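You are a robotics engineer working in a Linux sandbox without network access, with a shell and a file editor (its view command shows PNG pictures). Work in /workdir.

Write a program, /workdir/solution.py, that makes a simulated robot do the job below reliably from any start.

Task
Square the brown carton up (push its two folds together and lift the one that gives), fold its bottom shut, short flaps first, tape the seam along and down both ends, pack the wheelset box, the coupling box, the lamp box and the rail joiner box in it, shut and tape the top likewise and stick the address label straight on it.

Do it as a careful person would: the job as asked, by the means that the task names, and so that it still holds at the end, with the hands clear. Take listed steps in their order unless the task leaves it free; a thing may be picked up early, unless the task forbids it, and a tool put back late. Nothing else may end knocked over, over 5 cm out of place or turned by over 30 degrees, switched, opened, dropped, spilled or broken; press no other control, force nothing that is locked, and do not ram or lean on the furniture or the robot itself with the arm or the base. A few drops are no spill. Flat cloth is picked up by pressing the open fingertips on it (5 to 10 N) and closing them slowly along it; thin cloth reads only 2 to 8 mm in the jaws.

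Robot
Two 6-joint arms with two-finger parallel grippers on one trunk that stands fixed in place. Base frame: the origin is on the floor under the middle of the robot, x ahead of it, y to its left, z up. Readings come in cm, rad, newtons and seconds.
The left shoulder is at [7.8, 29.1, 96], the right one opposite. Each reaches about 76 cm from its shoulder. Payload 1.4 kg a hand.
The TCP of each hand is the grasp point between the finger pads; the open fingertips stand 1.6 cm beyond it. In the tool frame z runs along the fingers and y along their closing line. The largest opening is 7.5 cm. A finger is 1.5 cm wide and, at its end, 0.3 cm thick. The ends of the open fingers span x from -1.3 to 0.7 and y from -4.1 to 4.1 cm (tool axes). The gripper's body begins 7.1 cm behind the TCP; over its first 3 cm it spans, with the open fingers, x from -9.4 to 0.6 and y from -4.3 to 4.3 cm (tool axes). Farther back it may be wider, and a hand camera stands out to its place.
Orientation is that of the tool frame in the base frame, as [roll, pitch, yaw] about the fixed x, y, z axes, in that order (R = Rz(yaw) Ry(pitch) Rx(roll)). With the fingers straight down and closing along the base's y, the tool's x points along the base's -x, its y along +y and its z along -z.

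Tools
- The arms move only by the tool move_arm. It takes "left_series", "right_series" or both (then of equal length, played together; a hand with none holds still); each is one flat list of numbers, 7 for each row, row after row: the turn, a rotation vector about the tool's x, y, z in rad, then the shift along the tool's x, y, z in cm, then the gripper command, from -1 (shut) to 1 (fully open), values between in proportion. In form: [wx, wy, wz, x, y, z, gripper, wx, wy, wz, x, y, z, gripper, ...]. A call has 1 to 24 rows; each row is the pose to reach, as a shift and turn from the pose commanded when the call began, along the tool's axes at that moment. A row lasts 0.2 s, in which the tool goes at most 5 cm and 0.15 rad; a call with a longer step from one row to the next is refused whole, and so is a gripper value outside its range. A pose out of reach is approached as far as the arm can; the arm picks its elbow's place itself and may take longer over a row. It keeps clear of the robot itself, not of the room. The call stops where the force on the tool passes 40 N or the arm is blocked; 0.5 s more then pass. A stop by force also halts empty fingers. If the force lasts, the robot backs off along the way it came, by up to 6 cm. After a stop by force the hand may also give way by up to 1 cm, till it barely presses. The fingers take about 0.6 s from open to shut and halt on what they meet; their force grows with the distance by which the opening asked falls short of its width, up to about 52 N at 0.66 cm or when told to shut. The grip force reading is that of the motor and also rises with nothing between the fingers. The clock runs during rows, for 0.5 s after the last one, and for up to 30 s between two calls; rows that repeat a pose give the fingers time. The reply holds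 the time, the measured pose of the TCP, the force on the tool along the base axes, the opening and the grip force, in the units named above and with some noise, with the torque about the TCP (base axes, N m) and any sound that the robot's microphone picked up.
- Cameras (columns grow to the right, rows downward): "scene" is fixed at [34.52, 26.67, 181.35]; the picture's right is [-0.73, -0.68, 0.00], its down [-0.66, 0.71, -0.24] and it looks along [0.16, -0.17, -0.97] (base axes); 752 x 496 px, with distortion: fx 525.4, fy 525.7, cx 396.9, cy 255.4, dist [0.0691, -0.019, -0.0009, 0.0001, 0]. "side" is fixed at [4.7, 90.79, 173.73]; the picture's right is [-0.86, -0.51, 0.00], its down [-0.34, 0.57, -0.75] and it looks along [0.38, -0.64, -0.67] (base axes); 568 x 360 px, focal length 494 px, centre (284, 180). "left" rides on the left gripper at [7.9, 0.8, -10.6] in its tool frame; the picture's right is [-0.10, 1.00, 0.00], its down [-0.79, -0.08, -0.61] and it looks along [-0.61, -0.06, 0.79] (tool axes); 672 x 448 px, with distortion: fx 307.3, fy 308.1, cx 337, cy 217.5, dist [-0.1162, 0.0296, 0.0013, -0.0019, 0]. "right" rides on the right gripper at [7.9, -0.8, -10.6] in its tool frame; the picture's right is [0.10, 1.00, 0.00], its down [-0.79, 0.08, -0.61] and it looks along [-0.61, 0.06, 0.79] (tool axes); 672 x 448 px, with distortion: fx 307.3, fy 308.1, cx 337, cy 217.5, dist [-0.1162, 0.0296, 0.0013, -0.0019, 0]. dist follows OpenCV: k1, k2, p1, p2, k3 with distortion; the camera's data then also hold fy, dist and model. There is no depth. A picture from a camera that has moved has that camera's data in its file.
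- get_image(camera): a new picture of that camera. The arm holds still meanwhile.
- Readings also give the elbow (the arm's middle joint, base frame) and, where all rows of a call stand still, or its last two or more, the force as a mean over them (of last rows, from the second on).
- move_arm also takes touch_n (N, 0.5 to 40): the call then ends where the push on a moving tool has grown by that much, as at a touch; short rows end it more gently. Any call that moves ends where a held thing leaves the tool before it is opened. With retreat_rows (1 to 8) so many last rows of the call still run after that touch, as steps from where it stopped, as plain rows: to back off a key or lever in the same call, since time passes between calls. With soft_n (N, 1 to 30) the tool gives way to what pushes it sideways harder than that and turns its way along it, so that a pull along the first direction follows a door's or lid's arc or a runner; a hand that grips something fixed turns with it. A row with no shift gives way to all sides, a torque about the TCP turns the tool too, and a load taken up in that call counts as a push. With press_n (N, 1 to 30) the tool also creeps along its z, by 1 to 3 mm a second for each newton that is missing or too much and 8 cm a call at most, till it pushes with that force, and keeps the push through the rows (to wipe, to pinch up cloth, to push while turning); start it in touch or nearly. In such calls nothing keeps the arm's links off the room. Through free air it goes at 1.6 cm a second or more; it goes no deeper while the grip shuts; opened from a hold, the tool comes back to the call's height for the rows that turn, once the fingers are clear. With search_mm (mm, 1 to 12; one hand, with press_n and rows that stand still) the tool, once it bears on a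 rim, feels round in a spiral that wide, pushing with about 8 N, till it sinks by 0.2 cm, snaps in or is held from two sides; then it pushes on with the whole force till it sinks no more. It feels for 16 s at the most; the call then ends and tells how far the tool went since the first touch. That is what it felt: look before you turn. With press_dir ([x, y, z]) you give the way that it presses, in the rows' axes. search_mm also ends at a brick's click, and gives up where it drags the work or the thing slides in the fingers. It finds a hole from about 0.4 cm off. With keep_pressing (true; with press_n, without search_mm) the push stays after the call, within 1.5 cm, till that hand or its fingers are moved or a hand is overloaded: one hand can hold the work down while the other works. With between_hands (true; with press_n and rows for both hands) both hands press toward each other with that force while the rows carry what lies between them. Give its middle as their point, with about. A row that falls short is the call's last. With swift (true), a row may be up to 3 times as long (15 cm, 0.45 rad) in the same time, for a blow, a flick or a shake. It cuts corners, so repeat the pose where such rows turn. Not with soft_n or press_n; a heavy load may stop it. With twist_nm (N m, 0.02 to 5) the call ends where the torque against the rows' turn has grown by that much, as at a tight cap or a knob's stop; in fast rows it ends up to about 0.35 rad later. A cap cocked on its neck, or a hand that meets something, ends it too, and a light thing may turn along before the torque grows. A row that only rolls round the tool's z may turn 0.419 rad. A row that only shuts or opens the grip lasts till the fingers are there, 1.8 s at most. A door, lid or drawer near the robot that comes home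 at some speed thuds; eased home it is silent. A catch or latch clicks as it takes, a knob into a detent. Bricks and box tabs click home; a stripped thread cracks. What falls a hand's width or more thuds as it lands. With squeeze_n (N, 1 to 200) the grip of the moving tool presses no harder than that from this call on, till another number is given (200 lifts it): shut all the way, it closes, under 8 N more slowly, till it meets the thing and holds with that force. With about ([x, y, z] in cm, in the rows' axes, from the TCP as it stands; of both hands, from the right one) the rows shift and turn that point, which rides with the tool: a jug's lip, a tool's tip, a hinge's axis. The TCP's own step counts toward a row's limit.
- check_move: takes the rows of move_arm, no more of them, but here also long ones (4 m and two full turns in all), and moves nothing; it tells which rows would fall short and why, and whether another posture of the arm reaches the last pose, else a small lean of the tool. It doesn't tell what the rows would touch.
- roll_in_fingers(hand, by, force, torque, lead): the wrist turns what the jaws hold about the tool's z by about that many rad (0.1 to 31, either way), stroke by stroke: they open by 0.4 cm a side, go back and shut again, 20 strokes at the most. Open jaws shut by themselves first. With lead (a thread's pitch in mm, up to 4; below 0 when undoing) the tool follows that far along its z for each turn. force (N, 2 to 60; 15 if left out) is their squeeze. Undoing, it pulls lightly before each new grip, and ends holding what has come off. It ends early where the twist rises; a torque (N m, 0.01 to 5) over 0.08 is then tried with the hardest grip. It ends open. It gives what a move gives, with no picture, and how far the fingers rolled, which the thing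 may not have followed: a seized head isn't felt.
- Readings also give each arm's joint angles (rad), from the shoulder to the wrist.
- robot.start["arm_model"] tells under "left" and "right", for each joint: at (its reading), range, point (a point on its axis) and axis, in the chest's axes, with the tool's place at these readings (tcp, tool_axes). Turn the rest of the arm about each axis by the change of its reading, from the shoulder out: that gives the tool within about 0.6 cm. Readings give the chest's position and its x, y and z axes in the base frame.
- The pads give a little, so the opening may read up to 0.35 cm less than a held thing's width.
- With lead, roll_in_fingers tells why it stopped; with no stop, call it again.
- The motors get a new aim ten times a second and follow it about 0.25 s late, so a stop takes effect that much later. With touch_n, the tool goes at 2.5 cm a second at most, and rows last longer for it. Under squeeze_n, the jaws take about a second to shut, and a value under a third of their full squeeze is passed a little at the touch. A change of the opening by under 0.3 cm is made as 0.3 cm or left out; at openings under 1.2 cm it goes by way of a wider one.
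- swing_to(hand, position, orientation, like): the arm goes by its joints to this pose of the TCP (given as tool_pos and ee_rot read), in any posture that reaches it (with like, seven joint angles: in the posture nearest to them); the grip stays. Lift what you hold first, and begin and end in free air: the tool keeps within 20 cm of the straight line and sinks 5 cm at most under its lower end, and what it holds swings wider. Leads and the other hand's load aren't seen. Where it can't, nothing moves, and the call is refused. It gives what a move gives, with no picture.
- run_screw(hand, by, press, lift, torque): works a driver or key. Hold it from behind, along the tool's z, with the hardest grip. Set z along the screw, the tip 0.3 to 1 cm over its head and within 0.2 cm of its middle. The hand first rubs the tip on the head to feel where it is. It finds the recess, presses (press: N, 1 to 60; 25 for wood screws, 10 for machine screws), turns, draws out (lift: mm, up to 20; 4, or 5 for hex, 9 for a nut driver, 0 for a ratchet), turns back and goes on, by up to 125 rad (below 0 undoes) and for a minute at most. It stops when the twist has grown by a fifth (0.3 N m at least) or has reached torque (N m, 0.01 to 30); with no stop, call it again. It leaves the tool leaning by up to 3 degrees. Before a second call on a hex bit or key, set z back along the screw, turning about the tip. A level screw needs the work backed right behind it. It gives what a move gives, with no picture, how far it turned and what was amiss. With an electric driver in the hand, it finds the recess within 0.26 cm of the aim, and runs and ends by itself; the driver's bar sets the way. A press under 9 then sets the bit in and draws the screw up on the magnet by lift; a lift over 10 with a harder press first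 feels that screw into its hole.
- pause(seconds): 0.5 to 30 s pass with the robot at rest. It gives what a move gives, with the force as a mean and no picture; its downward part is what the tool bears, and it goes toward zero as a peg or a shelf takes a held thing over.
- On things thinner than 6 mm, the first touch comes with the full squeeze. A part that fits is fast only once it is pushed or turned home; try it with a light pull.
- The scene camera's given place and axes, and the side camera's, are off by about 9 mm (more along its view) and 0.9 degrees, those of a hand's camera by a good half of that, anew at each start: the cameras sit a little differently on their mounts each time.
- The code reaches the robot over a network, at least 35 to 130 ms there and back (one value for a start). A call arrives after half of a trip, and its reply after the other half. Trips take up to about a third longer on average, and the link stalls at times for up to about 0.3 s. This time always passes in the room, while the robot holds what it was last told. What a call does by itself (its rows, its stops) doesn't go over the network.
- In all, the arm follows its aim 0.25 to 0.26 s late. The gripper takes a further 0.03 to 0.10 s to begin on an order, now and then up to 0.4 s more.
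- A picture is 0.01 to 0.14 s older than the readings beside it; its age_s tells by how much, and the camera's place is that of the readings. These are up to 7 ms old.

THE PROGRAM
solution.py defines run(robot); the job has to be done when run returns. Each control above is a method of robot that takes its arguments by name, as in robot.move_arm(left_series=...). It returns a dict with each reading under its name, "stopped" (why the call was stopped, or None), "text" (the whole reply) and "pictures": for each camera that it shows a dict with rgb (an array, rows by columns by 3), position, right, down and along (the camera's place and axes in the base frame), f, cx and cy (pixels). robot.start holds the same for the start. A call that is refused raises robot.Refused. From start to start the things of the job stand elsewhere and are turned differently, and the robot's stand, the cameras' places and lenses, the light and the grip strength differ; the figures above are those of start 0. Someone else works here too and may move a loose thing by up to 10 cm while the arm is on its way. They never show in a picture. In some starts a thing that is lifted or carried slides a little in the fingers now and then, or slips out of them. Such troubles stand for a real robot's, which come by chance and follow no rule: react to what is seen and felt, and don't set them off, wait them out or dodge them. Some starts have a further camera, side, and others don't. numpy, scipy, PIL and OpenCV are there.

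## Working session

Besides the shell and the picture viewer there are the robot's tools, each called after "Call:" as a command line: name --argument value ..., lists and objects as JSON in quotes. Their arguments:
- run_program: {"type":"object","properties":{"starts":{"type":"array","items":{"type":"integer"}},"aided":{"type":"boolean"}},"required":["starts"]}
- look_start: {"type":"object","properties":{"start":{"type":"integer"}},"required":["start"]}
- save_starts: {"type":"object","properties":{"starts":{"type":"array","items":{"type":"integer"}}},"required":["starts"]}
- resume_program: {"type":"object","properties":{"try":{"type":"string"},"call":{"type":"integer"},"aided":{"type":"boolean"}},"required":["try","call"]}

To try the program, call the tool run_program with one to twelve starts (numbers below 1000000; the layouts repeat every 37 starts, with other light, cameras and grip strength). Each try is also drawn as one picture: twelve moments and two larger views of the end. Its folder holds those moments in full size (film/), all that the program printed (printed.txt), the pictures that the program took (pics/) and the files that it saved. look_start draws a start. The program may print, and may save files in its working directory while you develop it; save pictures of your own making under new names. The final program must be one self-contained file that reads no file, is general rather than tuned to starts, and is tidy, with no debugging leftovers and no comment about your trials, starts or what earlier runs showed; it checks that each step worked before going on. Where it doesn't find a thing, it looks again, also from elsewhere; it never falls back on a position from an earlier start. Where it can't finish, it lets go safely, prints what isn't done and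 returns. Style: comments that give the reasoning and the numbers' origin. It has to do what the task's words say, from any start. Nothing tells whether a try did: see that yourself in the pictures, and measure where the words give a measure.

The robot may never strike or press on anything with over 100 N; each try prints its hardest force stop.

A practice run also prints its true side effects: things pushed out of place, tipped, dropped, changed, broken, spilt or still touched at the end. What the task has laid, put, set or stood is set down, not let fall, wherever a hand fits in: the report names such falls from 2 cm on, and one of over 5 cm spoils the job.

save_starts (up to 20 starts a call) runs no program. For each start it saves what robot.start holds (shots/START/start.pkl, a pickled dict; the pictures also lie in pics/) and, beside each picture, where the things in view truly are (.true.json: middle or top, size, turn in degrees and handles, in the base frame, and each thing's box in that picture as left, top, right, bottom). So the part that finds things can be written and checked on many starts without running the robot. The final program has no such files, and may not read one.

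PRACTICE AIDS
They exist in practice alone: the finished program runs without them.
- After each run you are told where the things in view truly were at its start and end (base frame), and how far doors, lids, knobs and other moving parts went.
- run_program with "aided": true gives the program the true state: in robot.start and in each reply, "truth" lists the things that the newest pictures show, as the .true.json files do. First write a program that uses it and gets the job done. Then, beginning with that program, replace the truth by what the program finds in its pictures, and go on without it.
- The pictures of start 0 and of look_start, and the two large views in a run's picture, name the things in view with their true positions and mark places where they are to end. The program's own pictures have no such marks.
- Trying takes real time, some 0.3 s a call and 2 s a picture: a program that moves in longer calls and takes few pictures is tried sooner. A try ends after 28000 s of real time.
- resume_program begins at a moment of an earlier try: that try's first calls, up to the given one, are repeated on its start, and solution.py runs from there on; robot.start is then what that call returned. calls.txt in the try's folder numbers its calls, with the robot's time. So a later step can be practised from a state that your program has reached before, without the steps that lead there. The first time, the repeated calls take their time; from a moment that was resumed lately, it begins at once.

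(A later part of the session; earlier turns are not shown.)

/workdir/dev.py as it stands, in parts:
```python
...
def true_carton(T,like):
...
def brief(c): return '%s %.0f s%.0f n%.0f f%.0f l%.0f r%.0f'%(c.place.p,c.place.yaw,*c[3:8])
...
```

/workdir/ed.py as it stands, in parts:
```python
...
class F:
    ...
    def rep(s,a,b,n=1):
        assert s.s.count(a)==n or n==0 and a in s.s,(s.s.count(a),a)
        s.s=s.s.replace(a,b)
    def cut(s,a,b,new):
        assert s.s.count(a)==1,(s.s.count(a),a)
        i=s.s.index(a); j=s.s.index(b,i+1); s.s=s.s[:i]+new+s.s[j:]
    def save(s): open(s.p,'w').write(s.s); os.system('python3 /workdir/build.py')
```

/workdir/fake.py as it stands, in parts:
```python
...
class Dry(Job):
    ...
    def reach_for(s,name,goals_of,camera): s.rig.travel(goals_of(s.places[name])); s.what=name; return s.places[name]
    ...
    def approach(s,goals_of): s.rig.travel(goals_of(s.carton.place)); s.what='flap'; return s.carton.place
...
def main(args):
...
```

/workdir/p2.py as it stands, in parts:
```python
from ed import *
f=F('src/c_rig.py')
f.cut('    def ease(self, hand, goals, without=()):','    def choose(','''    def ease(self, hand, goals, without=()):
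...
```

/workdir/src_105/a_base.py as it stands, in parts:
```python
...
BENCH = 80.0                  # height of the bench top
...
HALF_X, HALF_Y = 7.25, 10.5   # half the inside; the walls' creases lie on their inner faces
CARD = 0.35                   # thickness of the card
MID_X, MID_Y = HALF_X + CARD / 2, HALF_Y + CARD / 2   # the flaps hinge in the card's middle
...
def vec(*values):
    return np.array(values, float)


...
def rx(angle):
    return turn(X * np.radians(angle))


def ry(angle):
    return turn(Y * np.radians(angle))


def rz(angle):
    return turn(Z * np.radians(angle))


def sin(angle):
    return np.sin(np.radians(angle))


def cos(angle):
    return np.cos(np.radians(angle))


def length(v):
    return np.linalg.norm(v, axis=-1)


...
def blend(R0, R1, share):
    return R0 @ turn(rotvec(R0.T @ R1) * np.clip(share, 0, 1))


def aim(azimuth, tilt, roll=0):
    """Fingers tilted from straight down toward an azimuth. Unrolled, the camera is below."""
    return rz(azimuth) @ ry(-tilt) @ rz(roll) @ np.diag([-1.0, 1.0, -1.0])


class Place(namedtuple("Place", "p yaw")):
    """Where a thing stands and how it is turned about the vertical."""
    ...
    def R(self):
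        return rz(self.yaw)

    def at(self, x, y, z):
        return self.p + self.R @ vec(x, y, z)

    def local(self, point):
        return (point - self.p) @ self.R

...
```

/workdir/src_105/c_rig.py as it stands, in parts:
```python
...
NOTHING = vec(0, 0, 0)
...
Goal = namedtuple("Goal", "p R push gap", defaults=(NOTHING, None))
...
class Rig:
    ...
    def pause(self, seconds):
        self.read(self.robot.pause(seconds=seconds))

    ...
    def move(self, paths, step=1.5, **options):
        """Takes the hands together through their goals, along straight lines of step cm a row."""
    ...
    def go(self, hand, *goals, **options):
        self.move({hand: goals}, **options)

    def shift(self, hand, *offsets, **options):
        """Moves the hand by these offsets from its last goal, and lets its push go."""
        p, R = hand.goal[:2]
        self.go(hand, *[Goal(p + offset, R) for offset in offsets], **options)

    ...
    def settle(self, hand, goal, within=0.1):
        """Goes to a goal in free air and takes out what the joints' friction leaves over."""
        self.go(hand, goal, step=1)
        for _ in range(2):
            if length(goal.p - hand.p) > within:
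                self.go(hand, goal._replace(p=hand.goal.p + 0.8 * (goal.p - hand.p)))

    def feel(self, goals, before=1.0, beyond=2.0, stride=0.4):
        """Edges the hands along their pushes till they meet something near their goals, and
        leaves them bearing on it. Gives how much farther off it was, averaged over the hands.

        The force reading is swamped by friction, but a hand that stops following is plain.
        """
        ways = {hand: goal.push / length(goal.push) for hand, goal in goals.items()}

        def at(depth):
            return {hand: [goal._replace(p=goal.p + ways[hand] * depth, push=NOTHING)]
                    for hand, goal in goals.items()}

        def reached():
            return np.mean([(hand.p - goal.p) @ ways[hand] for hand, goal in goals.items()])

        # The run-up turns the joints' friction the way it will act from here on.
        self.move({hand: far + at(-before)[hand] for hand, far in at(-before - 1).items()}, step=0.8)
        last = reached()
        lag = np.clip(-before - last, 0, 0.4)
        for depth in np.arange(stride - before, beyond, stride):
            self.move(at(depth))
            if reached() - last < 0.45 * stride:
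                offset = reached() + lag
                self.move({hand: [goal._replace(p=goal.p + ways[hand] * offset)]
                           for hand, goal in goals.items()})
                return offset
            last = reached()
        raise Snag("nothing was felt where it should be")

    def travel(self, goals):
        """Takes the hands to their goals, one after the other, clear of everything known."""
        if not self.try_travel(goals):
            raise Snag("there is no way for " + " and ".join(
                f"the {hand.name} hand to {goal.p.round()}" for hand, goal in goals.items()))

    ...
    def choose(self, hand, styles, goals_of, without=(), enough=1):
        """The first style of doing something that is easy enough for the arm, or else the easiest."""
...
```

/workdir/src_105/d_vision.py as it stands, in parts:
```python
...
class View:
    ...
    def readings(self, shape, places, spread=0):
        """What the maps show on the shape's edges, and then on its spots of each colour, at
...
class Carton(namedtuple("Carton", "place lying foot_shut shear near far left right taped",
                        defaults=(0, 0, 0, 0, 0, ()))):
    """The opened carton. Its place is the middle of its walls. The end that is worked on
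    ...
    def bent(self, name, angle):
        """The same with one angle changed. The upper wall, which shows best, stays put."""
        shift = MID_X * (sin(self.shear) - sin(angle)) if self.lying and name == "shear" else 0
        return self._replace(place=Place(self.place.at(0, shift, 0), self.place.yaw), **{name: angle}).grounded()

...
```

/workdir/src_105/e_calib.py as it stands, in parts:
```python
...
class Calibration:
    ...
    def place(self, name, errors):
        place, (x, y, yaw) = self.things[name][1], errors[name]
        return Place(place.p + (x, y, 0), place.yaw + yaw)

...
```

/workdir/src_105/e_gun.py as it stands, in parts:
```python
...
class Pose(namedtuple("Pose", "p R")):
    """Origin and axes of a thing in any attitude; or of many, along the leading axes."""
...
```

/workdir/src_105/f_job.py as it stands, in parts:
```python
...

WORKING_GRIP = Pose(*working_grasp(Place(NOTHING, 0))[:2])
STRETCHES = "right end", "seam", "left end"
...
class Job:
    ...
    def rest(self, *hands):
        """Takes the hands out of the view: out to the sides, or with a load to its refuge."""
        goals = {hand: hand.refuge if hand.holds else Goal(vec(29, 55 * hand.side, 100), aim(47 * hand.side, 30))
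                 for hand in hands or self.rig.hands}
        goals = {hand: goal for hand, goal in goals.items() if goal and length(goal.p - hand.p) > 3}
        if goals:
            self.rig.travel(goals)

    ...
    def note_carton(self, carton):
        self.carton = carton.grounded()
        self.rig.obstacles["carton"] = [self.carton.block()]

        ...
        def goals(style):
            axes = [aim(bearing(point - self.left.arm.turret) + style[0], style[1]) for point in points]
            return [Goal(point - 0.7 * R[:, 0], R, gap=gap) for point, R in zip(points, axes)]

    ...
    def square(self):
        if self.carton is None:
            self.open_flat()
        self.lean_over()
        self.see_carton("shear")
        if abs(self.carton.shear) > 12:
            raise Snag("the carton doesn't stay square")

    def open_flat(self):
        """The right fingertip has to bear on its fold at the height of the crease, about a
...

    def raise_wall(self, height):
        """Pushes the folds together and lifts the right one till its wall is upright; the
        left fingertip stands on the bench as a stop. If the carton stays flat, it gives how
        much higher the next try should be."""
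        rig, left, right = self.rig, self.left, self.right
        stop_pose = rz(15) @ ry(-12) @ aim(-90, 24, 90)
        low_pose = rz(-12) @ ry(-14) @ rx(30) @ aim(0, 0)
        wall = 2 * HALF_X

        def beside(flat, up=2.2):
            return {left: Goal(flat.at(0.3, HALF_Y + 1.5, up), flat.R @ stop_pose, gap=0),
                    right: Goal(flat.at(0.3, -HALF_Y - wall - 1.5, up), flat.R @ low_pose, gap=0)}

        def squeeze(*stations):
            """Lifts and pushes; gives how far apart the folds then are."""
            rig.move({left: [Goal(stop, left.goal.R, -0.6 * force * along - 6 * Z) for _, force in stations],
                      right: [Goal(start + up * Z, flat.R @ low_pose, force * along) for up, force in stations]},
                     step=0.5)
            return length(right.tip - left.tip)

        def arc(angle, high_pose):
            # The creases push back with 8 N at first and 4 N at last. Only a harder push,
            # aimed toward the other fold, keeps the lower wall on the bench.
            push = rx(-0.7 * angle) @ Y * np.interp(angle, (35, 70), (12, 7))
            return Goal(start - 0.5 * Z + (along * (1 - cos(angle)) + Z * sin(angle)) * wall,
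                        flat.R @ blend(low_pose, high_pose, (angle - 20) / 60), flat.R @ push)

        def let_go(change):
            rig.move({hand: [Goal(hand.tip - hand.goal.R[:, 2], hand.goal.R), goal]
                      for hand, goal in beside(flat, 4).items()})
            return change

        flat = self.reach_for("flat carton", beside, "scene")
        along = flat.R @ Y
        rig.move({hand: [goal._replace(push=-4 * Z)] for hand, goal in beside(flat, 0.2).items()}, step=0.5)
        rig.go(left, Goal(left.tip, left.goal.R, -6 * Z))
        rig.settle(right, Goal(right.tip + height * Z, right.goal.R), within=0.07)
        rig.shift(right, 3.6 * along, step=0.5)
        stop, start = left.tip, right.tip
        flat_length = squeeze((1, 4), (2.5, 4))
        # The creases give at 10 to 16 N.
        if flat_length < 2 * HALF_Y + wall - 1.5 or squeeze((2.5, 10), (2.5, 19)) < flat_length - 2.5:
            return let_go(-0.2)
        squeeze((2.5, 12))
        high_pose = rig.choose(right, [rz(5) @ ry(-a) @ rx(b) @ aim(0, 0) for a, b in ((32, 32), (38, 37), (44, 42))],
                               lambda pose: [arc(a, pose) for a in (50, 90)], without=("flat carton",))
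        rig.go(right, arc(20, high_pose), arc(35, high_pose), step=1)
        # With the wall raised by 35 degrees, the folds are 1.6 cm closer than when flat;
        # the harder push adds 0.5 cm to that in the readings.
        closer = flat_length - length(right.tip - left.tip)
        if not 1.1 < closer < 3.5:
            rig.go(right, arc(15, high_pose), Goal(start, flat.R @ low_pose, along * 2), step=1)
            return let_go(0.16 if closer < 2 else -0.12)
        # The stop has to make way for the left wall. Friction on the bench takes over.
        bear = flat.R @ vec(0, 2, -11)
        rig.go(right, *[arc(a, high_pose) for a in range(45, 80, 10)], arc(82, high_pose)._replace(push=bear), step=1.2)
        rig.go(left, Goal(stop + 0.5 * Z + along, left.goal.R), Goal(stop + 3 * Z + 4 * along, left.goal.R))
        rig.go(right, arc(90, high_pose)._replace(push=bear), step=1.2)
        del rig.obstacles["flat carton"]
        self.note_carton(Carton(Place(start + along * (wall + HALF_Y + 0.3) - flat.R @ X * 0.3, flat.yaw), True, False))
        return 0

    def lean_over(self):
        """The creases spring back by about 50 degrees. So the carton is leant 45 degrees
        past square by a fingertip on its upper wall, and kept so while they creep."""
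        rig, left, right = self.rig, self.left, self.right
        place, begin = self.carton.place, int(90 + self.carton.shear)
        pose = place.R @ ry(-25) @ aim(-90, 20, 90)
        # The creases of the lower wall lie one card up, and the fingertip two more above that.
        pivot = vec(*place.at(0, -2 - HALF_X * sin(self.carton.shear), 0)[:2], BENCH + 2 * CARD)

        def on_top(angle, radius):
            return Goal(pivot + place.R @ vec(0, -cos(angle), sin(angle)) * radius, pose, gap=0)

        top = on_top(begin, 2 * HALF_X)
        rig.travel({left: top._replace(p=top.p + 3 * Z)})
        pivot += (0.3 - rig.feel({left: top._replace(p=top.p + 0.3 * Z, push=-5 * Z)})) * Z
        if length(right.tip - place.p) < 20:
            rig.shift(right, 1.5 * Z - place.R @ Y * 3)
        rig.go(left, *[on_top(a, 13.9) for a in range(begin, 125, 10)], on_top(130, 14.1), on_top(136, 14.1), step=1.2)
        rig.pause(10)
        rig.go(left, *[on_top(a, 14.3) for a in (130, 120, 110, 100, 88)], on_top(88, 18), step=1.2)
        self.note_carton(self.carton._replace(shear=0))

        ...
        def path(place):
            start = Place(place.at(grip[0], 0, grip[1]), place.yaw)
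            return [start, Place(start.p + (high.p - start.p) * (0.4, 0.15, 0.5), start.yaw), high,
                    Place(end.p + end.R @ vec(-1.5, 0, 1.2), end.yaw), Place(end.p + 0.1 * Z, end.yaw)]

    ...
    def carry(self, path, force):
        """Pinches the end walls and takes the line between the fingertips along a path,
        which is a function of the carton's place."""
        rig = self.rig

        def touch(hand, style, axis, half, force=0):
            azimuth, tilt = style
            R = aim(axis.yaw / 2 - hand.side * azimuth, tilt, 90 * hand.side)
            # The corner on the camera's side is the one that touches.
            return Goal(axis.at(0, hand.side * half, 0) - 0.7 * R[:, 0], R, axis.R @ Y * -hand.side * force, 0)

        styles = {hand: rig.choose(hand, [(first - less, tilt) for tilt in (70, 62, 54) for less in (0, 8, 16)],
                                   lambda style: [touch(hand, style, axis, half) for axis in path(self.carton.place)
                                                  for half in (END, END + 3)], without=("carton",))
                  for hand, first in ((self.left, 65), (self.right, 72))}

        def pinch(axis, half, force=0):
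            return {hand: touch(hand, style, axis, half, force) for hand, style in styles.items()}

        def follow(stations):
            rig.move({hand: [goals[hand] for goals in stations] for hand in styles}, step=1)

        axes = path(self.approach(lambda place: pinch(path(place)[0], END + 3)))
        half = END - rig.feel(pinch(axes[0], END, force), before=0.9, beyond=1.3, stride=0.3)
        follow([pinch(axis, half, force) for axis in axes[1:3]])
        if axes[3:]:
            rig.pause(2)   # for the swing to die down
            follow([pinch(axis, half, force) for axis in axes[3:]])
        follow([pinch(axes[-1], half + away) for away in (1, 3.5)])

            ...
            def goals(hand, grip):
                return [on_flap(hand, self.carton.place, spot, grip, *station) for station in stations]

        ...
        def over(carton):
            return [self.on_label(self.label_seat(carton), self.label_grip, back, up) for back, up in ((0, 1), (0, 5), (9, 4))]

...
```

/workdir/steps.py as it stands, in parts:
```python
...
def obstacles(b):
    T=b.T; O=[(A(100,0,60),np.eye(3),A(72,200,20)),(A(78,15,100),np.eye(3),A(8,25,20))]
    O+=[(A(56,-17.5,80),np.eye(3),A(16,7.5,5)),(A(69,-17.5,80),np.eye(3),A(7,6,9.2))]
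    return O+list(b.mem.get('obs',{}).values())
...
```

```bash
cd /workdir; python3 - <<'E'
from ed import *
f=F('src/c_rig.py')
f.rep('''    def feel(self, goals, before=1.0, beyond=2.0, stride=0.4):''','''    def feel(self, goals, before=1.0, beyond=2.0, stride=0.4, give=np.inf):''')
f.rep('''        The force reading is swamped by friction, but a hand that stops following is plain.
''','''        The force reading is swamped by friction, but a hand that stops following is plain.
        If the push then takes it on by more than give, only a joint had stuck.
''')
f.rep('''                offset = reached() + lag
                self.move({hand: [goal._replace(p=goal.p + ways[hand] * offset)]
                           for hand, goal in goals.items()})
                return offset
''','''                halt = reached()
                self.move({hand: [goal._replace(p=goal.p + ways[hand] * (halt + lag))]
                           for hand, goal in goals.items()})
                if reached() - halt < give:
                    return halt + lag
''')
f.save()
f=F()
f.rep('''WORKING_GRIP = Pose(''','''def as_stop(flat, away, up, force=0):
    """The left fingertip beside the left fold of the flat or lying carton."""
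    return Goal(flat.at(0.3, HALF_Y + away, up), flat.R @ rz(15) @ ry(-12) @ aim(-90, 24, 90), -force * Z, 0)


LIFTING_POSE = rz(-12) @ ry(-14) @ rx(30) @ aim(0, 0)   # of the right hand at the right fold
WORKING_GRIP = Pose(''')
f.rep('''            self.open_flat()
        self.lean_over()''','''            self.open_flat()
        elif self.carton.shear < -15:   # farther back, a fingertip on top would only press it down
            self.raise_again()
        self.lean_over()''')
f.cut('''    def raise_wall(self, height):''','''    def lean_over(self):''','''    def raise_wall(self, height):
        """Pushes the folds together and lifts the right one till its wall is upright; the
        left fingertip stands on the bench as a stop. If the carton stays flat, it gives how
        much higher the next try should be."""
        rig, left, right = self.rig, self.left, self.right
        wall = 2 * HALF_X

        def beside(flat, up=2.2):
            return {left: as_stop(flat, 1.5, up),
                    right: Goal(flat.at(0.3, -HALF_Y - wall - 1.5, up), flat.R @ LIFTING_POSE, gap=0)}

        def squeeze(*stations):
            """Lifts and pushes; gives how far apart the folds then are."""
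            rig.move({left: [Goal(stop, left.goal.R, -0.6 * force * along - 6 * Z) for _, force in stations],
                      right: [Goal(start + up * Z, flat.R @ LIFTING_POSE, force * along) for up, force in stations]},
                     step=0.5)
            return length(right.tip - left.tip)

        def let_go(change):
            rig.move({hand: [Goal(hand.tip - hand.goal.R[:, 2], hand.goal.R), goal]
                      for hand, goal in beside(flat, 4).items()})
            return change

        flat = self.reach_for("flat carton", beside, "scene")
        along = flat.R @ Y
        rig.move({hand: [goal._replace(push=-4 * Z)] for hand, goal in beside(flat, 0.2).items()}, step=0.5)
        rig.go(left, Goal(left.tip, left.goal.R, -6 * Z))
        rig.settle(right, Goal(right.tip + height * Z, right.goal.R), within=0.07)
        rig.shift(right, 3.6 * along, step=0.5)
        stop, start = left.tip, right.tip
        flat_length = squeeze((1, 4), (2.5, 4))
        # The creases give at 10 to 16 N.
        if flat_length < 2 * HALF_Y + wall - 1.5 or squeeze((2.5, 10), (2.5, 19)) < flat_length - 2.5:
            return let_go(-0.2)
        squeeze((2.5, 12))
        arc = self.fold_arc(flat, start)
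        rig.go(right, arc(20), arc(35), step=1)
        # With the wall raised by 35 degrees, the folds are 1.6 cm closer than when flat;
        # the harder push adds 0.5 cm to that in the readings.
        closer = flat_length - length(right.tip - left.tip)
        if not 1.1 < closer < 3.5:
            rig.go(right, arc(15), Goal(start, flat.R @ LIFTING_POSE, along * 2), step=1)
            return let_go(0.16 if closer < 2 else -0.12)
        del rig.obstacles["flat carton"]
        self.swing_up(Place(start + along * (wall + HALF_Y + 0.3) - flat.R @ X * 0.3, flat.yaw), stop, arc, 45)
        return 0

    def fold_arc(self, flat, start):
        """The right hand's goal for any angle of the wall, given where it would be at none."""
        def arc(high_pose, angle):
            # The creases push back with 8 N at first and 4 N at last. Only a harder push,
            # aimed toward the other fold, keeps the lower wall on the bench.
            push = rx(-0.7 * angle) @ Y * np.interp(angle, (35, 70), (12, 7))
            return Goal(start - 0.5 * Z + flat.R @ vec(0, 1 - cos(angle), sin(angle)) * 2 * HALF_X,
                        flat.R @ blend(LIFTING_POSE, high_pose, (angle - 20) / 60), flat.R @ push)

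        poses = [rz(5) @ ry(-a) @ rx(b) @ aim(0, 0) for a, b in ((32, 32), (38, 37), (44, 42))]
        return partial(arc, self.rig.choose(self.right, poses, lambda pose: [arc(pose, a) for a in (50, 90)],
                                            without=("flat carton", "carton")))

    def swing_up(self, flat, stop, arc, begin):
        rig, left, right = self.rig, self.left, self.right
        self.note_carton(Carton(flat, True, False))
        # The stop has to make way for the left wall. Friction on the bench takes over.
        bear, along = flat.R @ vec(0, 2, -11), flat.R @ Y
        rig.go(right, *[arc(a) for a in range(begin, 80, 10)], arc(82)._replace(push=bear), step=1.2)
        rig.go(left, Goal(stop + 0.5 * Z + along, left.goal.R), Goal(stop + 3 * Z + 4 * along, left.goal.R))
        rig.go(right, arc(90)._replace(push=bear), step=1.2)

    def raise_again(self):
        """The fold of a tube that has sprung back is only known to a centimetre, so it is
        caught between the open fingers: one lies on the upper wall and the other pushes."""
        rig, left, right = self.rig, self.left, self.right

        def lower_wall(place):
            return Place(vec(*place.at(0, -MID_X * sin(self.carton.shear), 0)[:2], BENCH), place.yaw)

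        def catch(flat):
            # Opened by 3 cm, the slanted fingertips have their middle 1.5 cm inside the fold
            # and 0.7 cm below it. Another 0.5 cm lower, they only bear on the springy tube.
            return self.fold_arc(flat, flat.at(0.3, -HALF_Y - 2 * HALF_X + 1.2, -0.2))

        def beside(place):
            flat = lower_wall(place)
            goal = catch(flat)(90 + self.carton.shear)
            return {left: as_stop(flat, 2, 2.2), right: Goal(goal.p + flat.R @ vec(0, -3, 3.5), goal.R, gap=3)}

        flat = lower_wall(self.approach(beside))
        rig.go(left, as_stop(flat, 2, 0.3), as_stop(flat, 0, 0.3), as_stop(flat, 0, 0, 6), step=0.5)
        stop = left.tip
        flat = Place(flat.at(0, flat.local(stop)[1] - HALF_Y, 0), flat.yaw)
        rig.go(left, Goal(stop, left.goal.R, flat.R @ vec(0, -2, -6)))
        arc, begin = catch(flat), int(90 + self.carton.shear)
        rig.go(right, arc(begin)._replace(push=NOTHING), step=0.7)
        self.swing_up(flat, stop, arc, begin)

''')
f.rep('''        pivot += (0.3 - rig.feel({left: top._replace(p=top.p + 0.3 * Z, push=-5 * Z)})) * Z''',
'''        # The wall gives by under 0.2 cm; it is dragged by a fingertip sent 0.6 cm into it.
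        pivot += (0.3 - rig.feel({left: top._replace(p=top.p + 0.3 * Z, push=-5 * Z)}, give=0.23)) * Z''')
f.rep('''before=0.9, beyond=1.3, stride=0.3)''','''before=0.9, beyond=1.3, stride=0.3, give=0.4)''')
f.save()
E
cat > x11.py <<'E'
"experiment: the first lean fails in various ways, so that the tube springs back"
from dev import *
class Back(Dev):
    mode=0
    def lean_over(s):
        s.leans=getattr(s,'leans',0)+1; rig=s.rig; place=s.carton.place
        if s.leans>1:
            t=true_carton(s.robot.T,s.carton); print('## raised',s.robot.n,t and brief(t[0]),'thought',brief(s.carton),'Fr',s.robot.last['right_ft_force'])
        if s.leans>len(s.modes): return super().lean_over()
        mode=s.modes[s.leans-1]
        if mode=='wait': rig.pause(25)
        rig.shift(s.right,1.5*Z-place.R@Y*3); rig.shift(s.right,2*Z-place.R@Y*6,4*Z-place.R@Y*12)
        if mode=='flat':
            s.see_carton('shear'); c=s.carton; pose=place.R@ry(-25)@aim(-90,20,90); a0=90+c.shear
            pivot=vec(*c.place.at(0,-2-HALF_X*sin(c.shear),0)[:2],BENCH+2*CARD)
            on=lambda a,r=14.3,up=0:Goal(pivot+place.R@vec(0,-cos(a),sin(a))*r+up*Z,pose,gap=0)
            rig.travel({s.left:on(a0,up=3)}); rig.go(s.left,*[on(a) for a in np.arange(a0,4,-6)],step=1); rig.pause(20)
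            rig.go(s.left,*[on(a,up=.3) for a in range(10,45,8)],on(45,up=5),step=1)
    def see_carton(s,*u):
        super().see_carton(*u); t=true_carton(s.robot.fresh,s.carton)
        if t: print('## seen',s.robot.n,brief(s.carton),'true',brief(t[0]))
E
cat > solution.py <<'E'
import sys; sys.path.insert(0,'/workdir')
import dev, x11
def run(robot):
    k=int(abs(robot.start['pictures']['scene']['position'][0])*1000)%3
    x11.Back.modes=(['now','flat'],['flat','wait'],['wait','now'])[k]; print(x11.Back.modes)
    dev.go(robot,x11.Back,until=3)
E
grep -n "def blend" -A6 src/a_base.py; cat > t_dry11.py <<'E'
import fake,sys
from fake import *
class D(Dry):
    def steps(s):
        def again(a):
            s.rest(); s.note_carton(s.carton.bent('shear',0)._replace(shear=a,place=Place(s.carton.place.at(0,MID_X*sin(a),0),s.carton.place.yaw))); s.square()
        return super().steps()[:3]+[('again%d'%a,partial(again,a)) for a in(-74,-45,-16)]
fake.Dry=D; fake.main(sys.argv[1:])
E
ls shots | tr '\n' ' ' | cut -c1-300; (python3 t_dry11.py 0 1 2 3 4 5 6 7 > d0.txt 2>&1 &  python3 t_dry11.py 8 9 10 11 20 33 35 36 > d1.txt 2>&1; wait); cat d0.txt d1.txt | cut -c1-400
```

```text
101:def blend(R0, R1, share):
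102-    return R0 @ turn(rotvec(R0.T @ R1) * np.clip(share, 0, 1))
103-
104-
105-def aim(azimuth, tilt, roll=0):
106-    """Fingers tilted from straight down toward an azimuth. Unrolled, the camera is below."""
107-    return rz(azimuth) @ ry(-tilt) @ rz(roll) @ np.diag([-1.0, 1.0, -1.0])
0 1 10 11 12 13 14 15 16 17 18 19 2 20 21 22 23 24 25 26 27 28 29 3 30 31 32 33 34 35 36 4 5 6 7 8 9 
0 calls 93 rows 1000 12s [3](0.02, 'l', 'D', 'swing_up') [4](0.02, 'l', 'D', 'swing_up') [5](0.02, 'l', 'D', 'swing_up')
1 calls 92 rows 944 8s
2 calls 92 rows 928 12s
3 calls 92 rows 943 14s
4 calls 92 rows 950 8s
5 calls 93 rows 950 8s
6 calls 92 rows 936 8s
7 calls 92 rows 946 7s
8 calls 92 rows 943 9s
9 calls 92 rows 942 9s
10 calls 92 rows 973 11s [3](0.02, 'l', 'D', 'swing_up') [4](0.02, 'l', 'D', 'swing_up') [5](0.02, 'l', 'D', 'swing_up')
11 calls 92 rows 944 9s
20 calls 92 rows 945 8s
33 calls 92 rows 941 10s [3](0.02, 'l', 'D', 'swing_up') [4](0.02, 'l', 'D', 'swing_up') [5](0.02, 'l', 'D', 'swing_up')
35 calls 92 rows 945 8s
36 calls 92 rows 942 9s
```

Call:
run_program --starts '[36,0,7,10]' --aided true

```text
start 36: the program ran to its end; ended at 356 s after 170 calls; force stops 0; side effects: none; picture: runs/109_start36/film.png
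truly, at the start (base frame, cm): wheelset box middle [45.0, -7.7, 83.1], turned 0.0 degrees; brown carton inside top [44.0, 25.5, 87.6], turned -90.0 degrees; coupling box middle [44.9, -17.1, 82.6], turned 2.0 degrees; lamp box middle [55.3, -7.7, 82.8], turned -2.0 degrees; rail joiner box middle [55.0, -17.1, 82.7], turned -2.0 degrees; address label middle [67.0, -12.5, 88.9], turned -90.0 degrees; brown carton left bottom flap middle [40.1, 28.8, 80.8], turned to 0.0 degrees (shut 90.0, open 0.0); brown carton front bottom flap middle [39.7, 25.5, 80.2], turned to 0.0 degrees (shut 90.0, open 0.0); spares board middle [56.0, -12.5, 80.7], turned -90.0 degrees; brown carton back bottom flap middle [39.7, 11.0, 81.1], turned to 0.0 degrees (shut 90.0, open 0.0); brown carton left wall middle [48.0, 28.8, 80.8], turned to 2.0 degrees (shut 90.0, open 0.0); brown carton back wall middle [48.0, 11.0, 81.1], turned to 178.0 degrees (shut 90.0, open 0.0); brown carton left top flap middle [55.9, 28.8, 80.8], turned to 0.0 degrees (shut 90.0, open 0.0); brown carton front top flap middle [56.3, 25.5, 80.2], turned to 0.0 degrees (shut 90.0, open 0.0); label feeder middle [69.6, -12.5, 85.1], turned -90.0 degrees; brown carton back top flap middle [56.3, 11.0, 81.1], turned to 0.0 degrees (shut 90.0, open 0.0)
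truly, at the end (base frame, cm): brown carton middle [52.3, 35.6, 80.2], turned -89.0 degrees; wheelset box middle [45.0, -7.7, 83.1], turned 0.0 degrees; brown carton inside top [48.3, 35.6, 87.6], turned -89.0 degrees; coupling box middle [44.9, -17.1, 82.6], turned 2.0 degrees; lamp box middle [55.3, -7.7, 82.8], turned -2.0 degrees; rail joiner box middle [55.0, -17.1, 82.7], turned -2.0 degrees; address label middle [67.0, -12.5, 88.9], turned -90.0 degrees; red tape gun middle [42.3, 60.8, 82.9], turned 103.0 degrees; brown carton left bottom flap middle [44.4, 39.2, 82.7], turned to 0.8 degrees (shut 90.0, open 0.0); brown carton front bottom flap middle [44.0, 35.5, 80.2], turned to 0.3 degrees (shut 90.0, open 0.0); brown carton left wall middle [52.2, 39.3, 82.7], turned to 17.5 degrees (shut 90.0, open 0.0); brown carton left top flap middle [60.1, 39.3, 82.7], turned to 0.0 degrees (shut 90.0, open 0.0); brown carton back bottom flap middle [44.2, 21.7, 84.9], turned to 0.0 degrees (shut 90.0, open 0.0); brown carton front top flap middle [60.5, 35.7, 80.2], turned to 0.1 degrees (shut 90.0, open 0.0); brown carton back wall middle [52.4, 21.8, 84.9], turned to 162.5 degrees (shut 90.0, open 0.0); brown carton right bottom flap middle [44.6, 18.1, 82.4], turned to 0.0 degrees (shut 90.0, open 0.0)
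truly, parts that move: brown carton left bottom flap turns from 90 (shut) to 0 (open) degrees: 0 at the start, 0 to 1.5 on the way, 0.8 at the end; brown carton front bottom flap turns from 90 (shut) to 0 (open) degrees: 0 at the start, 0 to 0.3 on the way, 0.3 at the end; brown carton back bottom flap turns from 90 (shut) to 0 (open) degrees: 0 at the start, 0 to 0 on the way, 0 at the end; brown carton left wall turns from 90 (shut) to 0 (open) degrees: 2 at the start, 2 to 94.7 on the way, 17.5 at the end; brown carton back wall turns from 90 (shut) to 0 (open) degrees: 178 at the start, 85.4 to 178 on the way, 162.5 at the end; brown carton left top flap turns from 90 (shut) to 0 (open) degrees: 0 at the start, 0 to 0 on the way, 0 at the end; brown carton front top flap turns from 90 (shut) to 0 (open) degrees: 0 at the start, 0 to 0.1 on the way, 0.1 at the end; brown carton back top flap turns from 90 (shut) to 0 (open) degrees: 0 at the start, 0 to 0 on the way, 0 at the end
['now', 'flat']
[2] ## seen 66 [48.8 19.2 87.3] -6 s15 n0 f0 l0 r0 true [49.7 24.2 84.2] -6 s-58 n0 f0 l0 r-0
[2] the carton doesn't stay square.
[2] ## seen 72 [50.5 27.2 82.1] -5 s-75 n0 f0 l0 r0 true [49.7 24.2 84.2] -6 s-58 n0 f0 l0 r-0
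[2] ## seen 78 [50.3 28.7 82.1] -9 s-75 n0 f0 l0 r0 true [49.5 26.2 83.8] -9 s-62 n0 f0 l0 r-0
[2] there is no way for the left hand to [53. 48. 82.] and the right hand to [48. 10. 87.].
[2] ## seen 84 [49.6 26.5 83.9] -9 s-60 n0 f0 l0 r0 true [49.5 26.2 83.8] -9 s-62 n0 f0 l0 r-0
[2] the left hand can't reach [53. 48. 83.].
[2] ## seen 97 [50.8 28.  84.4] -4 s-55 n0 f0 l0 r0 true [50.7 27.8 84.6] -5 s-55 n0 f0 l2 r-0
[2] ## raised 106 [51.3 34.9 87.6] -4 s5 n0 f0 l2 r-0 thought [51.4 34.9 87.6] -4 s0 n0 f0 l0 r0 Fr [-0.6, -2.7, 13.3]
[2] ## seen 111 [51.8 26.3 86.6] 1 s-30 n0 f0 l0 r0 true [52.3 29.9 85. ] 1 s-51 n0 f0 l2 r-0
[2] ## seen 117 [52.  20.6 86.6] -0 s-30 n0 f0 l0 r0 true [52.4 28.7 82.6] 1 s-72 n0 f0 l1 r0
[2] the carton doesn't stay square.
[2] ## seen 123 [51.8 12.9 85.4] 0 s45 n0 f0 l0 r0 true [52.4 28.7 82.6] 1 s-72 n0 f0 l1 r0
[2] ## raised 123 [52.4 28.7 82.5] 1 s-72 n0 f0 l1 r0 thought [51.8 12.9 85.4] 0 s45 n0 f0 l0 r0 Fr [-0.8, -0.2, 0.7]
[2] nothing was felt where it should be.
[2] ## seen 138 [50.6 12.9 85.4] 0 s45 n0 f0 l0 r0 true [52.4 28.7 82.6] 1 s-72 n0 f0 l1 r0
[2] ## raised 138 [52.4 28.7 82.5] 1 s-72 n0 f0 l1 r0 thought [50.6 12.9 85.4] 0 s45 n0 f0 l0 r0 Fr [0.6, 0.2, 1.5]
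[2] nothing was felt where it should be.
[2] ## seen 153 [50.6 12.9 85.4] 0 s45 n0 f0 l0 r0 true [52.4 28.7 82.6] 1 s-72 n0 f0 l1 r0
[2] ## raised 153 [52.4 28.7 82.5] 1 s-72 n0 f0 l1 r0 thought [50.6 12.9 85.4] 0 s45 n0 f0 l0 r0 Fr [-0.2, 0.7, 0.5]
[2] FAILED at call 162 Snag('nothing was felt where it should be') ['attempt:1404']
[2] end call 170 t 356.1 real 263 s

start 0: the program ran to its end; ended at 220 s after 89 calls; force stops 0; side effects: none; picture: runs/109_start0/film.png
truly, at the start (base frame, cm): brown carton middle [48.3, 27.5, 80.2], turned -67.0 degrees; wheelset box middle [51.1, -7.7, 83.1], turned -2.0 degrees; brown carton inside top [44.7, 25.9, 87.6], turned -67.0 degrees; coupling box middle [50.7, -17.1, 82.6], turned 0.0 degrees; lamp box middle [61.4, -8.1, 82.8], turned -4.0 degrees; rail joiner box middle [60.8, -17.4, 82.7], turned -4.0 degrees; address label middle [73.0, -13.2, 88.9], turned -92.0 degrees; brown carton front bottom flap middle [40.8, 24.2, 80.2], turned to 0.0 degrees (shut 90.0, open 0.0); brown carton left bottom flap middle [39.8, 27.3, 80.8], turned to 0.0 degrees (shut 90.0, open 0.0); brown carton back bottom flap middle [46.5, 10.9, 81.1], turned to 0.0 degrees (shut 90.0, open 0.0); spares board middle [62.0, -12.9, 80.7], turned -92.0 degrees; brown carton right bottom flap middle [48.2, 8.1, 80.4], turned to -0.0 degrees (shut 90.0, open 0.0); brown carton left wall middle [47.0, 30.5, 80.8], turned to 2.0 degrees (shut 90.0, open 0.0); brown carton back wall middle [54.1, 14.2, 81.1], turned to 178.0 degrees (shut 90.0, open 0.0); brown carton right wall middle [55.4, 11.2, 80.4], turned to 2.0 degrees (shut 90.0, open 0.0); brown carton left top flap middle [54.3, 33.6, 80.8], turned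 to 0.0 degrees (shut 90.0, open 0.0)
truly, at the end (base frame, cm): brown carton middle [52.4, 30.8, 80.2], turned -97.0 degrees; wheelset box middle [51.1, -7.8, 83.1], turned -1.0 degrees; brown carton inside top [48.5, 31.3, 87.6], turned -97.0 degrees; coupling box middle [50.7, -17.1, 82.6], turned 0.0 degrees; lamp box middle [61.4, -8.1, 82.8], turned -4.0 degrees; rail joiner box middle [60.8, -17.4, 82.7], turned -4.0 degrees; address label middle [73.0, -13.2, 88.9], turned -92.0 degrees; red tape gun middle [46.0, 58.9, 82.9], turned 97.0 degrees; brown carton left bottom flap middle [45.2, 37.0, 85.4], turned to 0.0 degrees (shut 90.0, open 0.0); brown carton left wall middle [53.1, 36.0, 85.4], turned to 41.8 degrees (shut 90.0, open 0.0); brown carton front bottom flap middle [44.2, 31.8, 80.2], turned to 0.1 degrees (shut 90.0, open 0.0); brown carton back bottom flap middle [43.0, 21.1, 90.2], turned to 0.0 degrees (shut 90.0, open 0.0); brown carton left top flap middle [60.9, 35.1, 85.4], turned to 0.0 degrees (shut 90.0, open 0.0); brown carton back wall middle [51.2, 20.1, 90.2], turned to 138.2 degrees (shut 90.0, open 0.0); brown carton right bottom flap middle [42.7, 15.9, 85.1], turned to 0.0 degrees (shut 90.0, open 0.0)
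truly, parts that move: brown carton front bottom flap turns from 90 (shut) to 0 (open) degrees: 0 at the start, 0 to 0.1 on the way, 0.1 at the end; brown carton left bottom flap turns from 90 (shut) to 0 (open) degrees: 0 at the start, 0 to 0 on the way, 0 at the end; brown carton back bottom flap turns from 90 (shut) to 0 (open) degrees: 0 at the start, 0 to 0 on the way, 0 at the end; brown carton right bottom flap turns from 90 (shut) to 0 (open) degrees: -0 at the start, -0 to 0.1 on the way, 0 at the end; brown carton left wall turns from 90 (shut) to 0 (open) degrees: 2 at the start, 2 to 89.9 on the way, 41.8 at the end; brown carton back wall turns from 90 (shut) to 0 (open) degrees: 178 at the start, 90.1 to 178 on the way, 138.2 at the end; brown carton right wall turns from 90 (shut) to 0 (open) degrees: 2 at the start, 2 to 90 on the way, 41.8 at the end; brown carton left top flap turns from 90 (shut) to 0 (open) degrees: 0 at the start, 0 to 0 on the way, 0 at the end
['wait', 'now']
[2] ## seen 89 [49.5 19.4 87.6] -8 s2 n0 f0 l0 r0 true [51.8 25.5 85.3] -7 s-48 n0 f0 l0 r0
[2] end call 89 t 219.4 real 169 s

start 7: the program ran to its end; ended at 173 s after 81 calls; force stops 0; side effects: none; picture: runs/109_start7/film.png
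truly, at the start (base frame, cm): brown carton middle [52.4, 20.8, 80.2], turned -105.0 degrees; wheelset box middle [51.7, -17.9, 83.1], turned 0.0 degrees; brown carton inside top [48.6, 21.8, 87.6], turned -105.0 degrees; coupling box middle [51.6, -27.3, 82.6], turned 2.0 degrees; lamp box middle [62.0, -17.9, 82.8], turned -2.0 degrees; rail joiner box middle [61.7, -27.3, 82.7], turned -2.0 degrees; address label middle [73.7, -22.6, 88.9], turned -90.0 degrees; brown carton back bottom flap middle [40.7, 9.0, 81.1], turned to 0.0 degrees (shut 90.0, open 0.0); brown carton right bottom flap middle [40.2, 5.7, 80.4], turned to -0.0 degrees (shut 90.0, open 0.0); brown carton front bottom flap middle [44.4, 23.0, 80.2], turned to 0.0 degrees (shut 90.0, open 0.0); brown carton left bottom flap middle [45.7, 26.0, 80.8], turned to 0.0 degrees (shut 90.0, open 0.0); brown carton back wall middle [48.7, 6.8, 81.1], turned to 178.0 degrees (shut 90.0, open 0.0); brown carton right wall middle [47.8, 3.6, 80.4], turned to 2.0 degrees (shut 90.0, open 0.0); brown carton left wall middle [53.3, 24.0, 80.8], turned to 2.0 degrees (shut 90.0, open 0.0); brown carton back top flap middle [56.6, 4.7, 81.1], turned to 0.0 degrees (shut 90.0, open 0.0); brown carton right top flap middle [55.4, 1.6, 80.4], turned to -0.0 degrees (shut 90.0, open 0.0)
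truly, at the end (base frame, cm): brown carton middle [50.7, 23.3, 80.2], turned -94.0 degrees; wheelset box middle [51.7, -20.9, 83.1], turned 0.0 degrees; brown carton inside top [46.7, 23.6, 87.6], turned -94.0 degrees; coupling box middle [51.6, -27.3, 82.6], turned 2.0 degrees; lamp box middle [62.0, -17.9, 82.8], turned -2.0 degrees; rail joiner box middle [61.7, -27.3, 82.7], turned -2.0 degrees; address label middle [73.7, -22.6, 88.9], turned -90.0 degrees; red tape gun middle [44.9, 58.8, 82.9], turned 102.0 degrees; brown carton left bottom flap middle [43.2, 28.4, 84.6], turned to 0.0 degrees (shut 90.0, open 0.0); brown carton left wall middle [51.0, 27.8, 84.6], turned to 34.1 degrees (shut 90.0, open 0.0); brown carton front bottom flap middle [42.4, 23.9, 80.2], turned to 0.1 degrees (shut 90.0, open 0.0); brown carton left top flap middle [58.9, 27.3, 84.6], turned to 0.0 degrees (shut 90.0, open 0.0)
truly, parts that move: brown carton back bottom flap turns from 90 (shut) to 0 (open) degrees: 0 at the start, 0 to 0 on the way, 0 at the end; brown carton right bottom flap turns from 90 (shut) to 0 (open) degrees: -0 at the start, -0 to -0 on the way, 0 at the end; brown carton front bottom flap turns from 90 (shut) to 0 (open) degrees: 0 at the start, 0 to 0.1 on the way, 0.1 at the end; brown carton left bottom flap turns from 90 (shut) to 0 (open) degrees: 0 at the start, 0 to 0 on the way, 0 at the end; brown carton back wall turns from 90 (shut) to 0 (open) degrees: 178 at the start, 88.7 to 178 on the way, 145.9 at the end; brown carton right wall turns from 90 (shut) to 0 (open) degrees: 2 at the start, 2 to 91.3 on the way, 34.1 at the end; brown carton left wall turns from 90 (shut) to 0 (open) degrees: 2 at the start, 2 to 91.3 on the way, 34.1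 at the end; brown carton back top flap turns from 90 (shut) to 0 (open) degrees: 0 at the start, 0 to 0 on the way, 0 at the end
['now', 'flat']
[2] ## seen 81 [47.5 10.6 87.6] -3 s-5 n0 f0 l0 r0 true [50.2 17.1 84.3] -4 s-56 n0 fnan l0 rnan
[2] end call 81 t 172.8 real 130 s

start 10: the program ran to its end; ended at 169 s after 68 calls; force stops 0; side effects: none; picture: runs/109_start10/film.png
truly, at the start (base frame, cm): brown carton middle [48.4, 25.7, 80.2], turned -92.0 degrees; wheelset box middle [52.4, -7.5, 83.1], turned -1.0 degrees; brown carton inside top [44.4, 25.9, 87.6], turned -92.0 degrees; coupling box middle [52.2, -16.9, 82.6], turned 1.0 degrees; lamp box middle [62.7, -7.6, 82.8], turned -3.0 degrees; rail joiner box middle [62.3, -17.0, 82.7], turned -3.0 degrees; address label middle [74.4, -12.6, 88.9], turned -91.0 degrees; brown carton back bottom flap middle [39.6, 11.5, 81.1], turned to 0.0 degrees (shut 90.0, open 0.0); brown carton front bottom flap middle [40.1, 26.0, 80.2], turned to 0.0 degrees (shut 90.0, open 0.0); brown carton left bottom flap middle [40.6, 29.2, 80.8], turned to 0.0 degrees (shut 90.0, open 0.0); spares board middle [63.4, -12.5, 80.7], turned -91.0 degrees; brown carton back wall middle [47.9, 11.2, 81.1], turned to 178.0 degrees (shut 90.0, open 0.0); brown carton right wall middle [47.8, 8.0, 80.4], turned to 2.0 degrees (shut 90.0, open 0.0); brown carton left wall middle [48.5, 29.0, 80.8], turned to 2.0 degrees (shut 90.0, open 0.0); brown carton back top flap middle [56.1, 11.0, 81.1], turned to 0.0 degrees (shut 90.0, open 0.0); brown carton right top flap middle [55.6, 7.7, 80.4], turned to -0.0 degrees (shut 90.0, open 0.0)
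truly, at the end (base frame, cm): brown carton middle [51.1, 30.3, 80.2], turned -96.0 degrees; wheelset box middle [52.4, -7.5, 83.1], turned -1.0 degrees; brown carton inside top [47.1, 30.7, 87.6], turned -96.0 degrees; coupling box middle [52.2, -16.9, 82.6], turned 1.0 degrees; lamp box middle [62.7, -7.6, 82.8], turned -3.0 degrees; rail joiner box middle [62.3, -17.0, 82.7], turned -3.0 degrees; address label middle [74.4, -12.6, 88.9], turned -91.0 degrees; red tape gun middle [45.6, 59.0, 82.9], turned 97.0 degrees; brown carton left bottom flap middle [43.9, 36.4, 85.5], turned to 0.0 degrees (shut 90.0, open 0.0); brown carton left wall middle [51.7, 35.6, 85.5], turned to 43.0 degrees (shut 90.0, open 0.0); brown carton front bottom flap middle [42.9, 31.2, 80.2], turned to 0.2 degrees (shut 90.0, open 0.0); brown carton back bottom flap middle [41.7, 20.7, 90.5], turned to 0.0 degrees (shut 90.0, open 0.0); brown carton left top flap middle [59.5, 34.7, 85.5], turned to 0.0 degrees (shut 90.0, open 0.0); brown carton back wall middle [49.9, 19.7, 90.5], turned to 137.0 degrees (shut 90.0, open 0.0); brown carton right bottom flap middle [41.5, 15.3, 85.2], turned to 0.1 degrees (shut 90.0, open 0.0); brown carton front top flap middle [59.3, 29.3, 80.2], turned to 0.1 degrees (shut 90.0, open 0.0)
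truly, parts that move: brown carton back bottom flap turns from 90 (shut) to 0 (open) degrees: 0 at the start, 0 to 0 on the way, 0 at the end; brown carton front bottom flap turns from 90 (shut) to 0 (open) degrees: 0 at the start, 0 to 0.2 on the way, 0.2 at the end; brown carton left bottom flap turns from 90 (shut) to 0 (open) degrees: 0 at the start, 0 to 0 on the way, 0 at the end; brown carton back wall turns from 90 (shut) to 0 (open) degrees: 178 at the start, 88.6 to 178 on the way, 137 at the end; brown carton right wall turns from 90 (shut) to 0 (open) degrees: 2 at the start, 2 to 91.4 on the way, 43 at the end; brown carton left wall turns from 90 (shut) to 0 (open) degrees: 2 at the start, 2 to 91.4 on the way, 43 at the end; brown carton back top flap turns from 90 (shut) to 0 (open) degrees: 0 at the start, 0 to 0 on the way, 0 at the end; brown carton right top flap turns from 90 (shut) to 0 (open) degrees: -0 at the start, -0 to -0 on the way, -0 at the end
['wait', 'now']
[2] ## seen 68 [46.8 29.3 87.6] -6 s0 n0 f0 l0 r0 true [50.5 25.  85.4] -6 s-47 n0 f0 l0 r0
[2] end call 68 t 168.8 real 128 s
```

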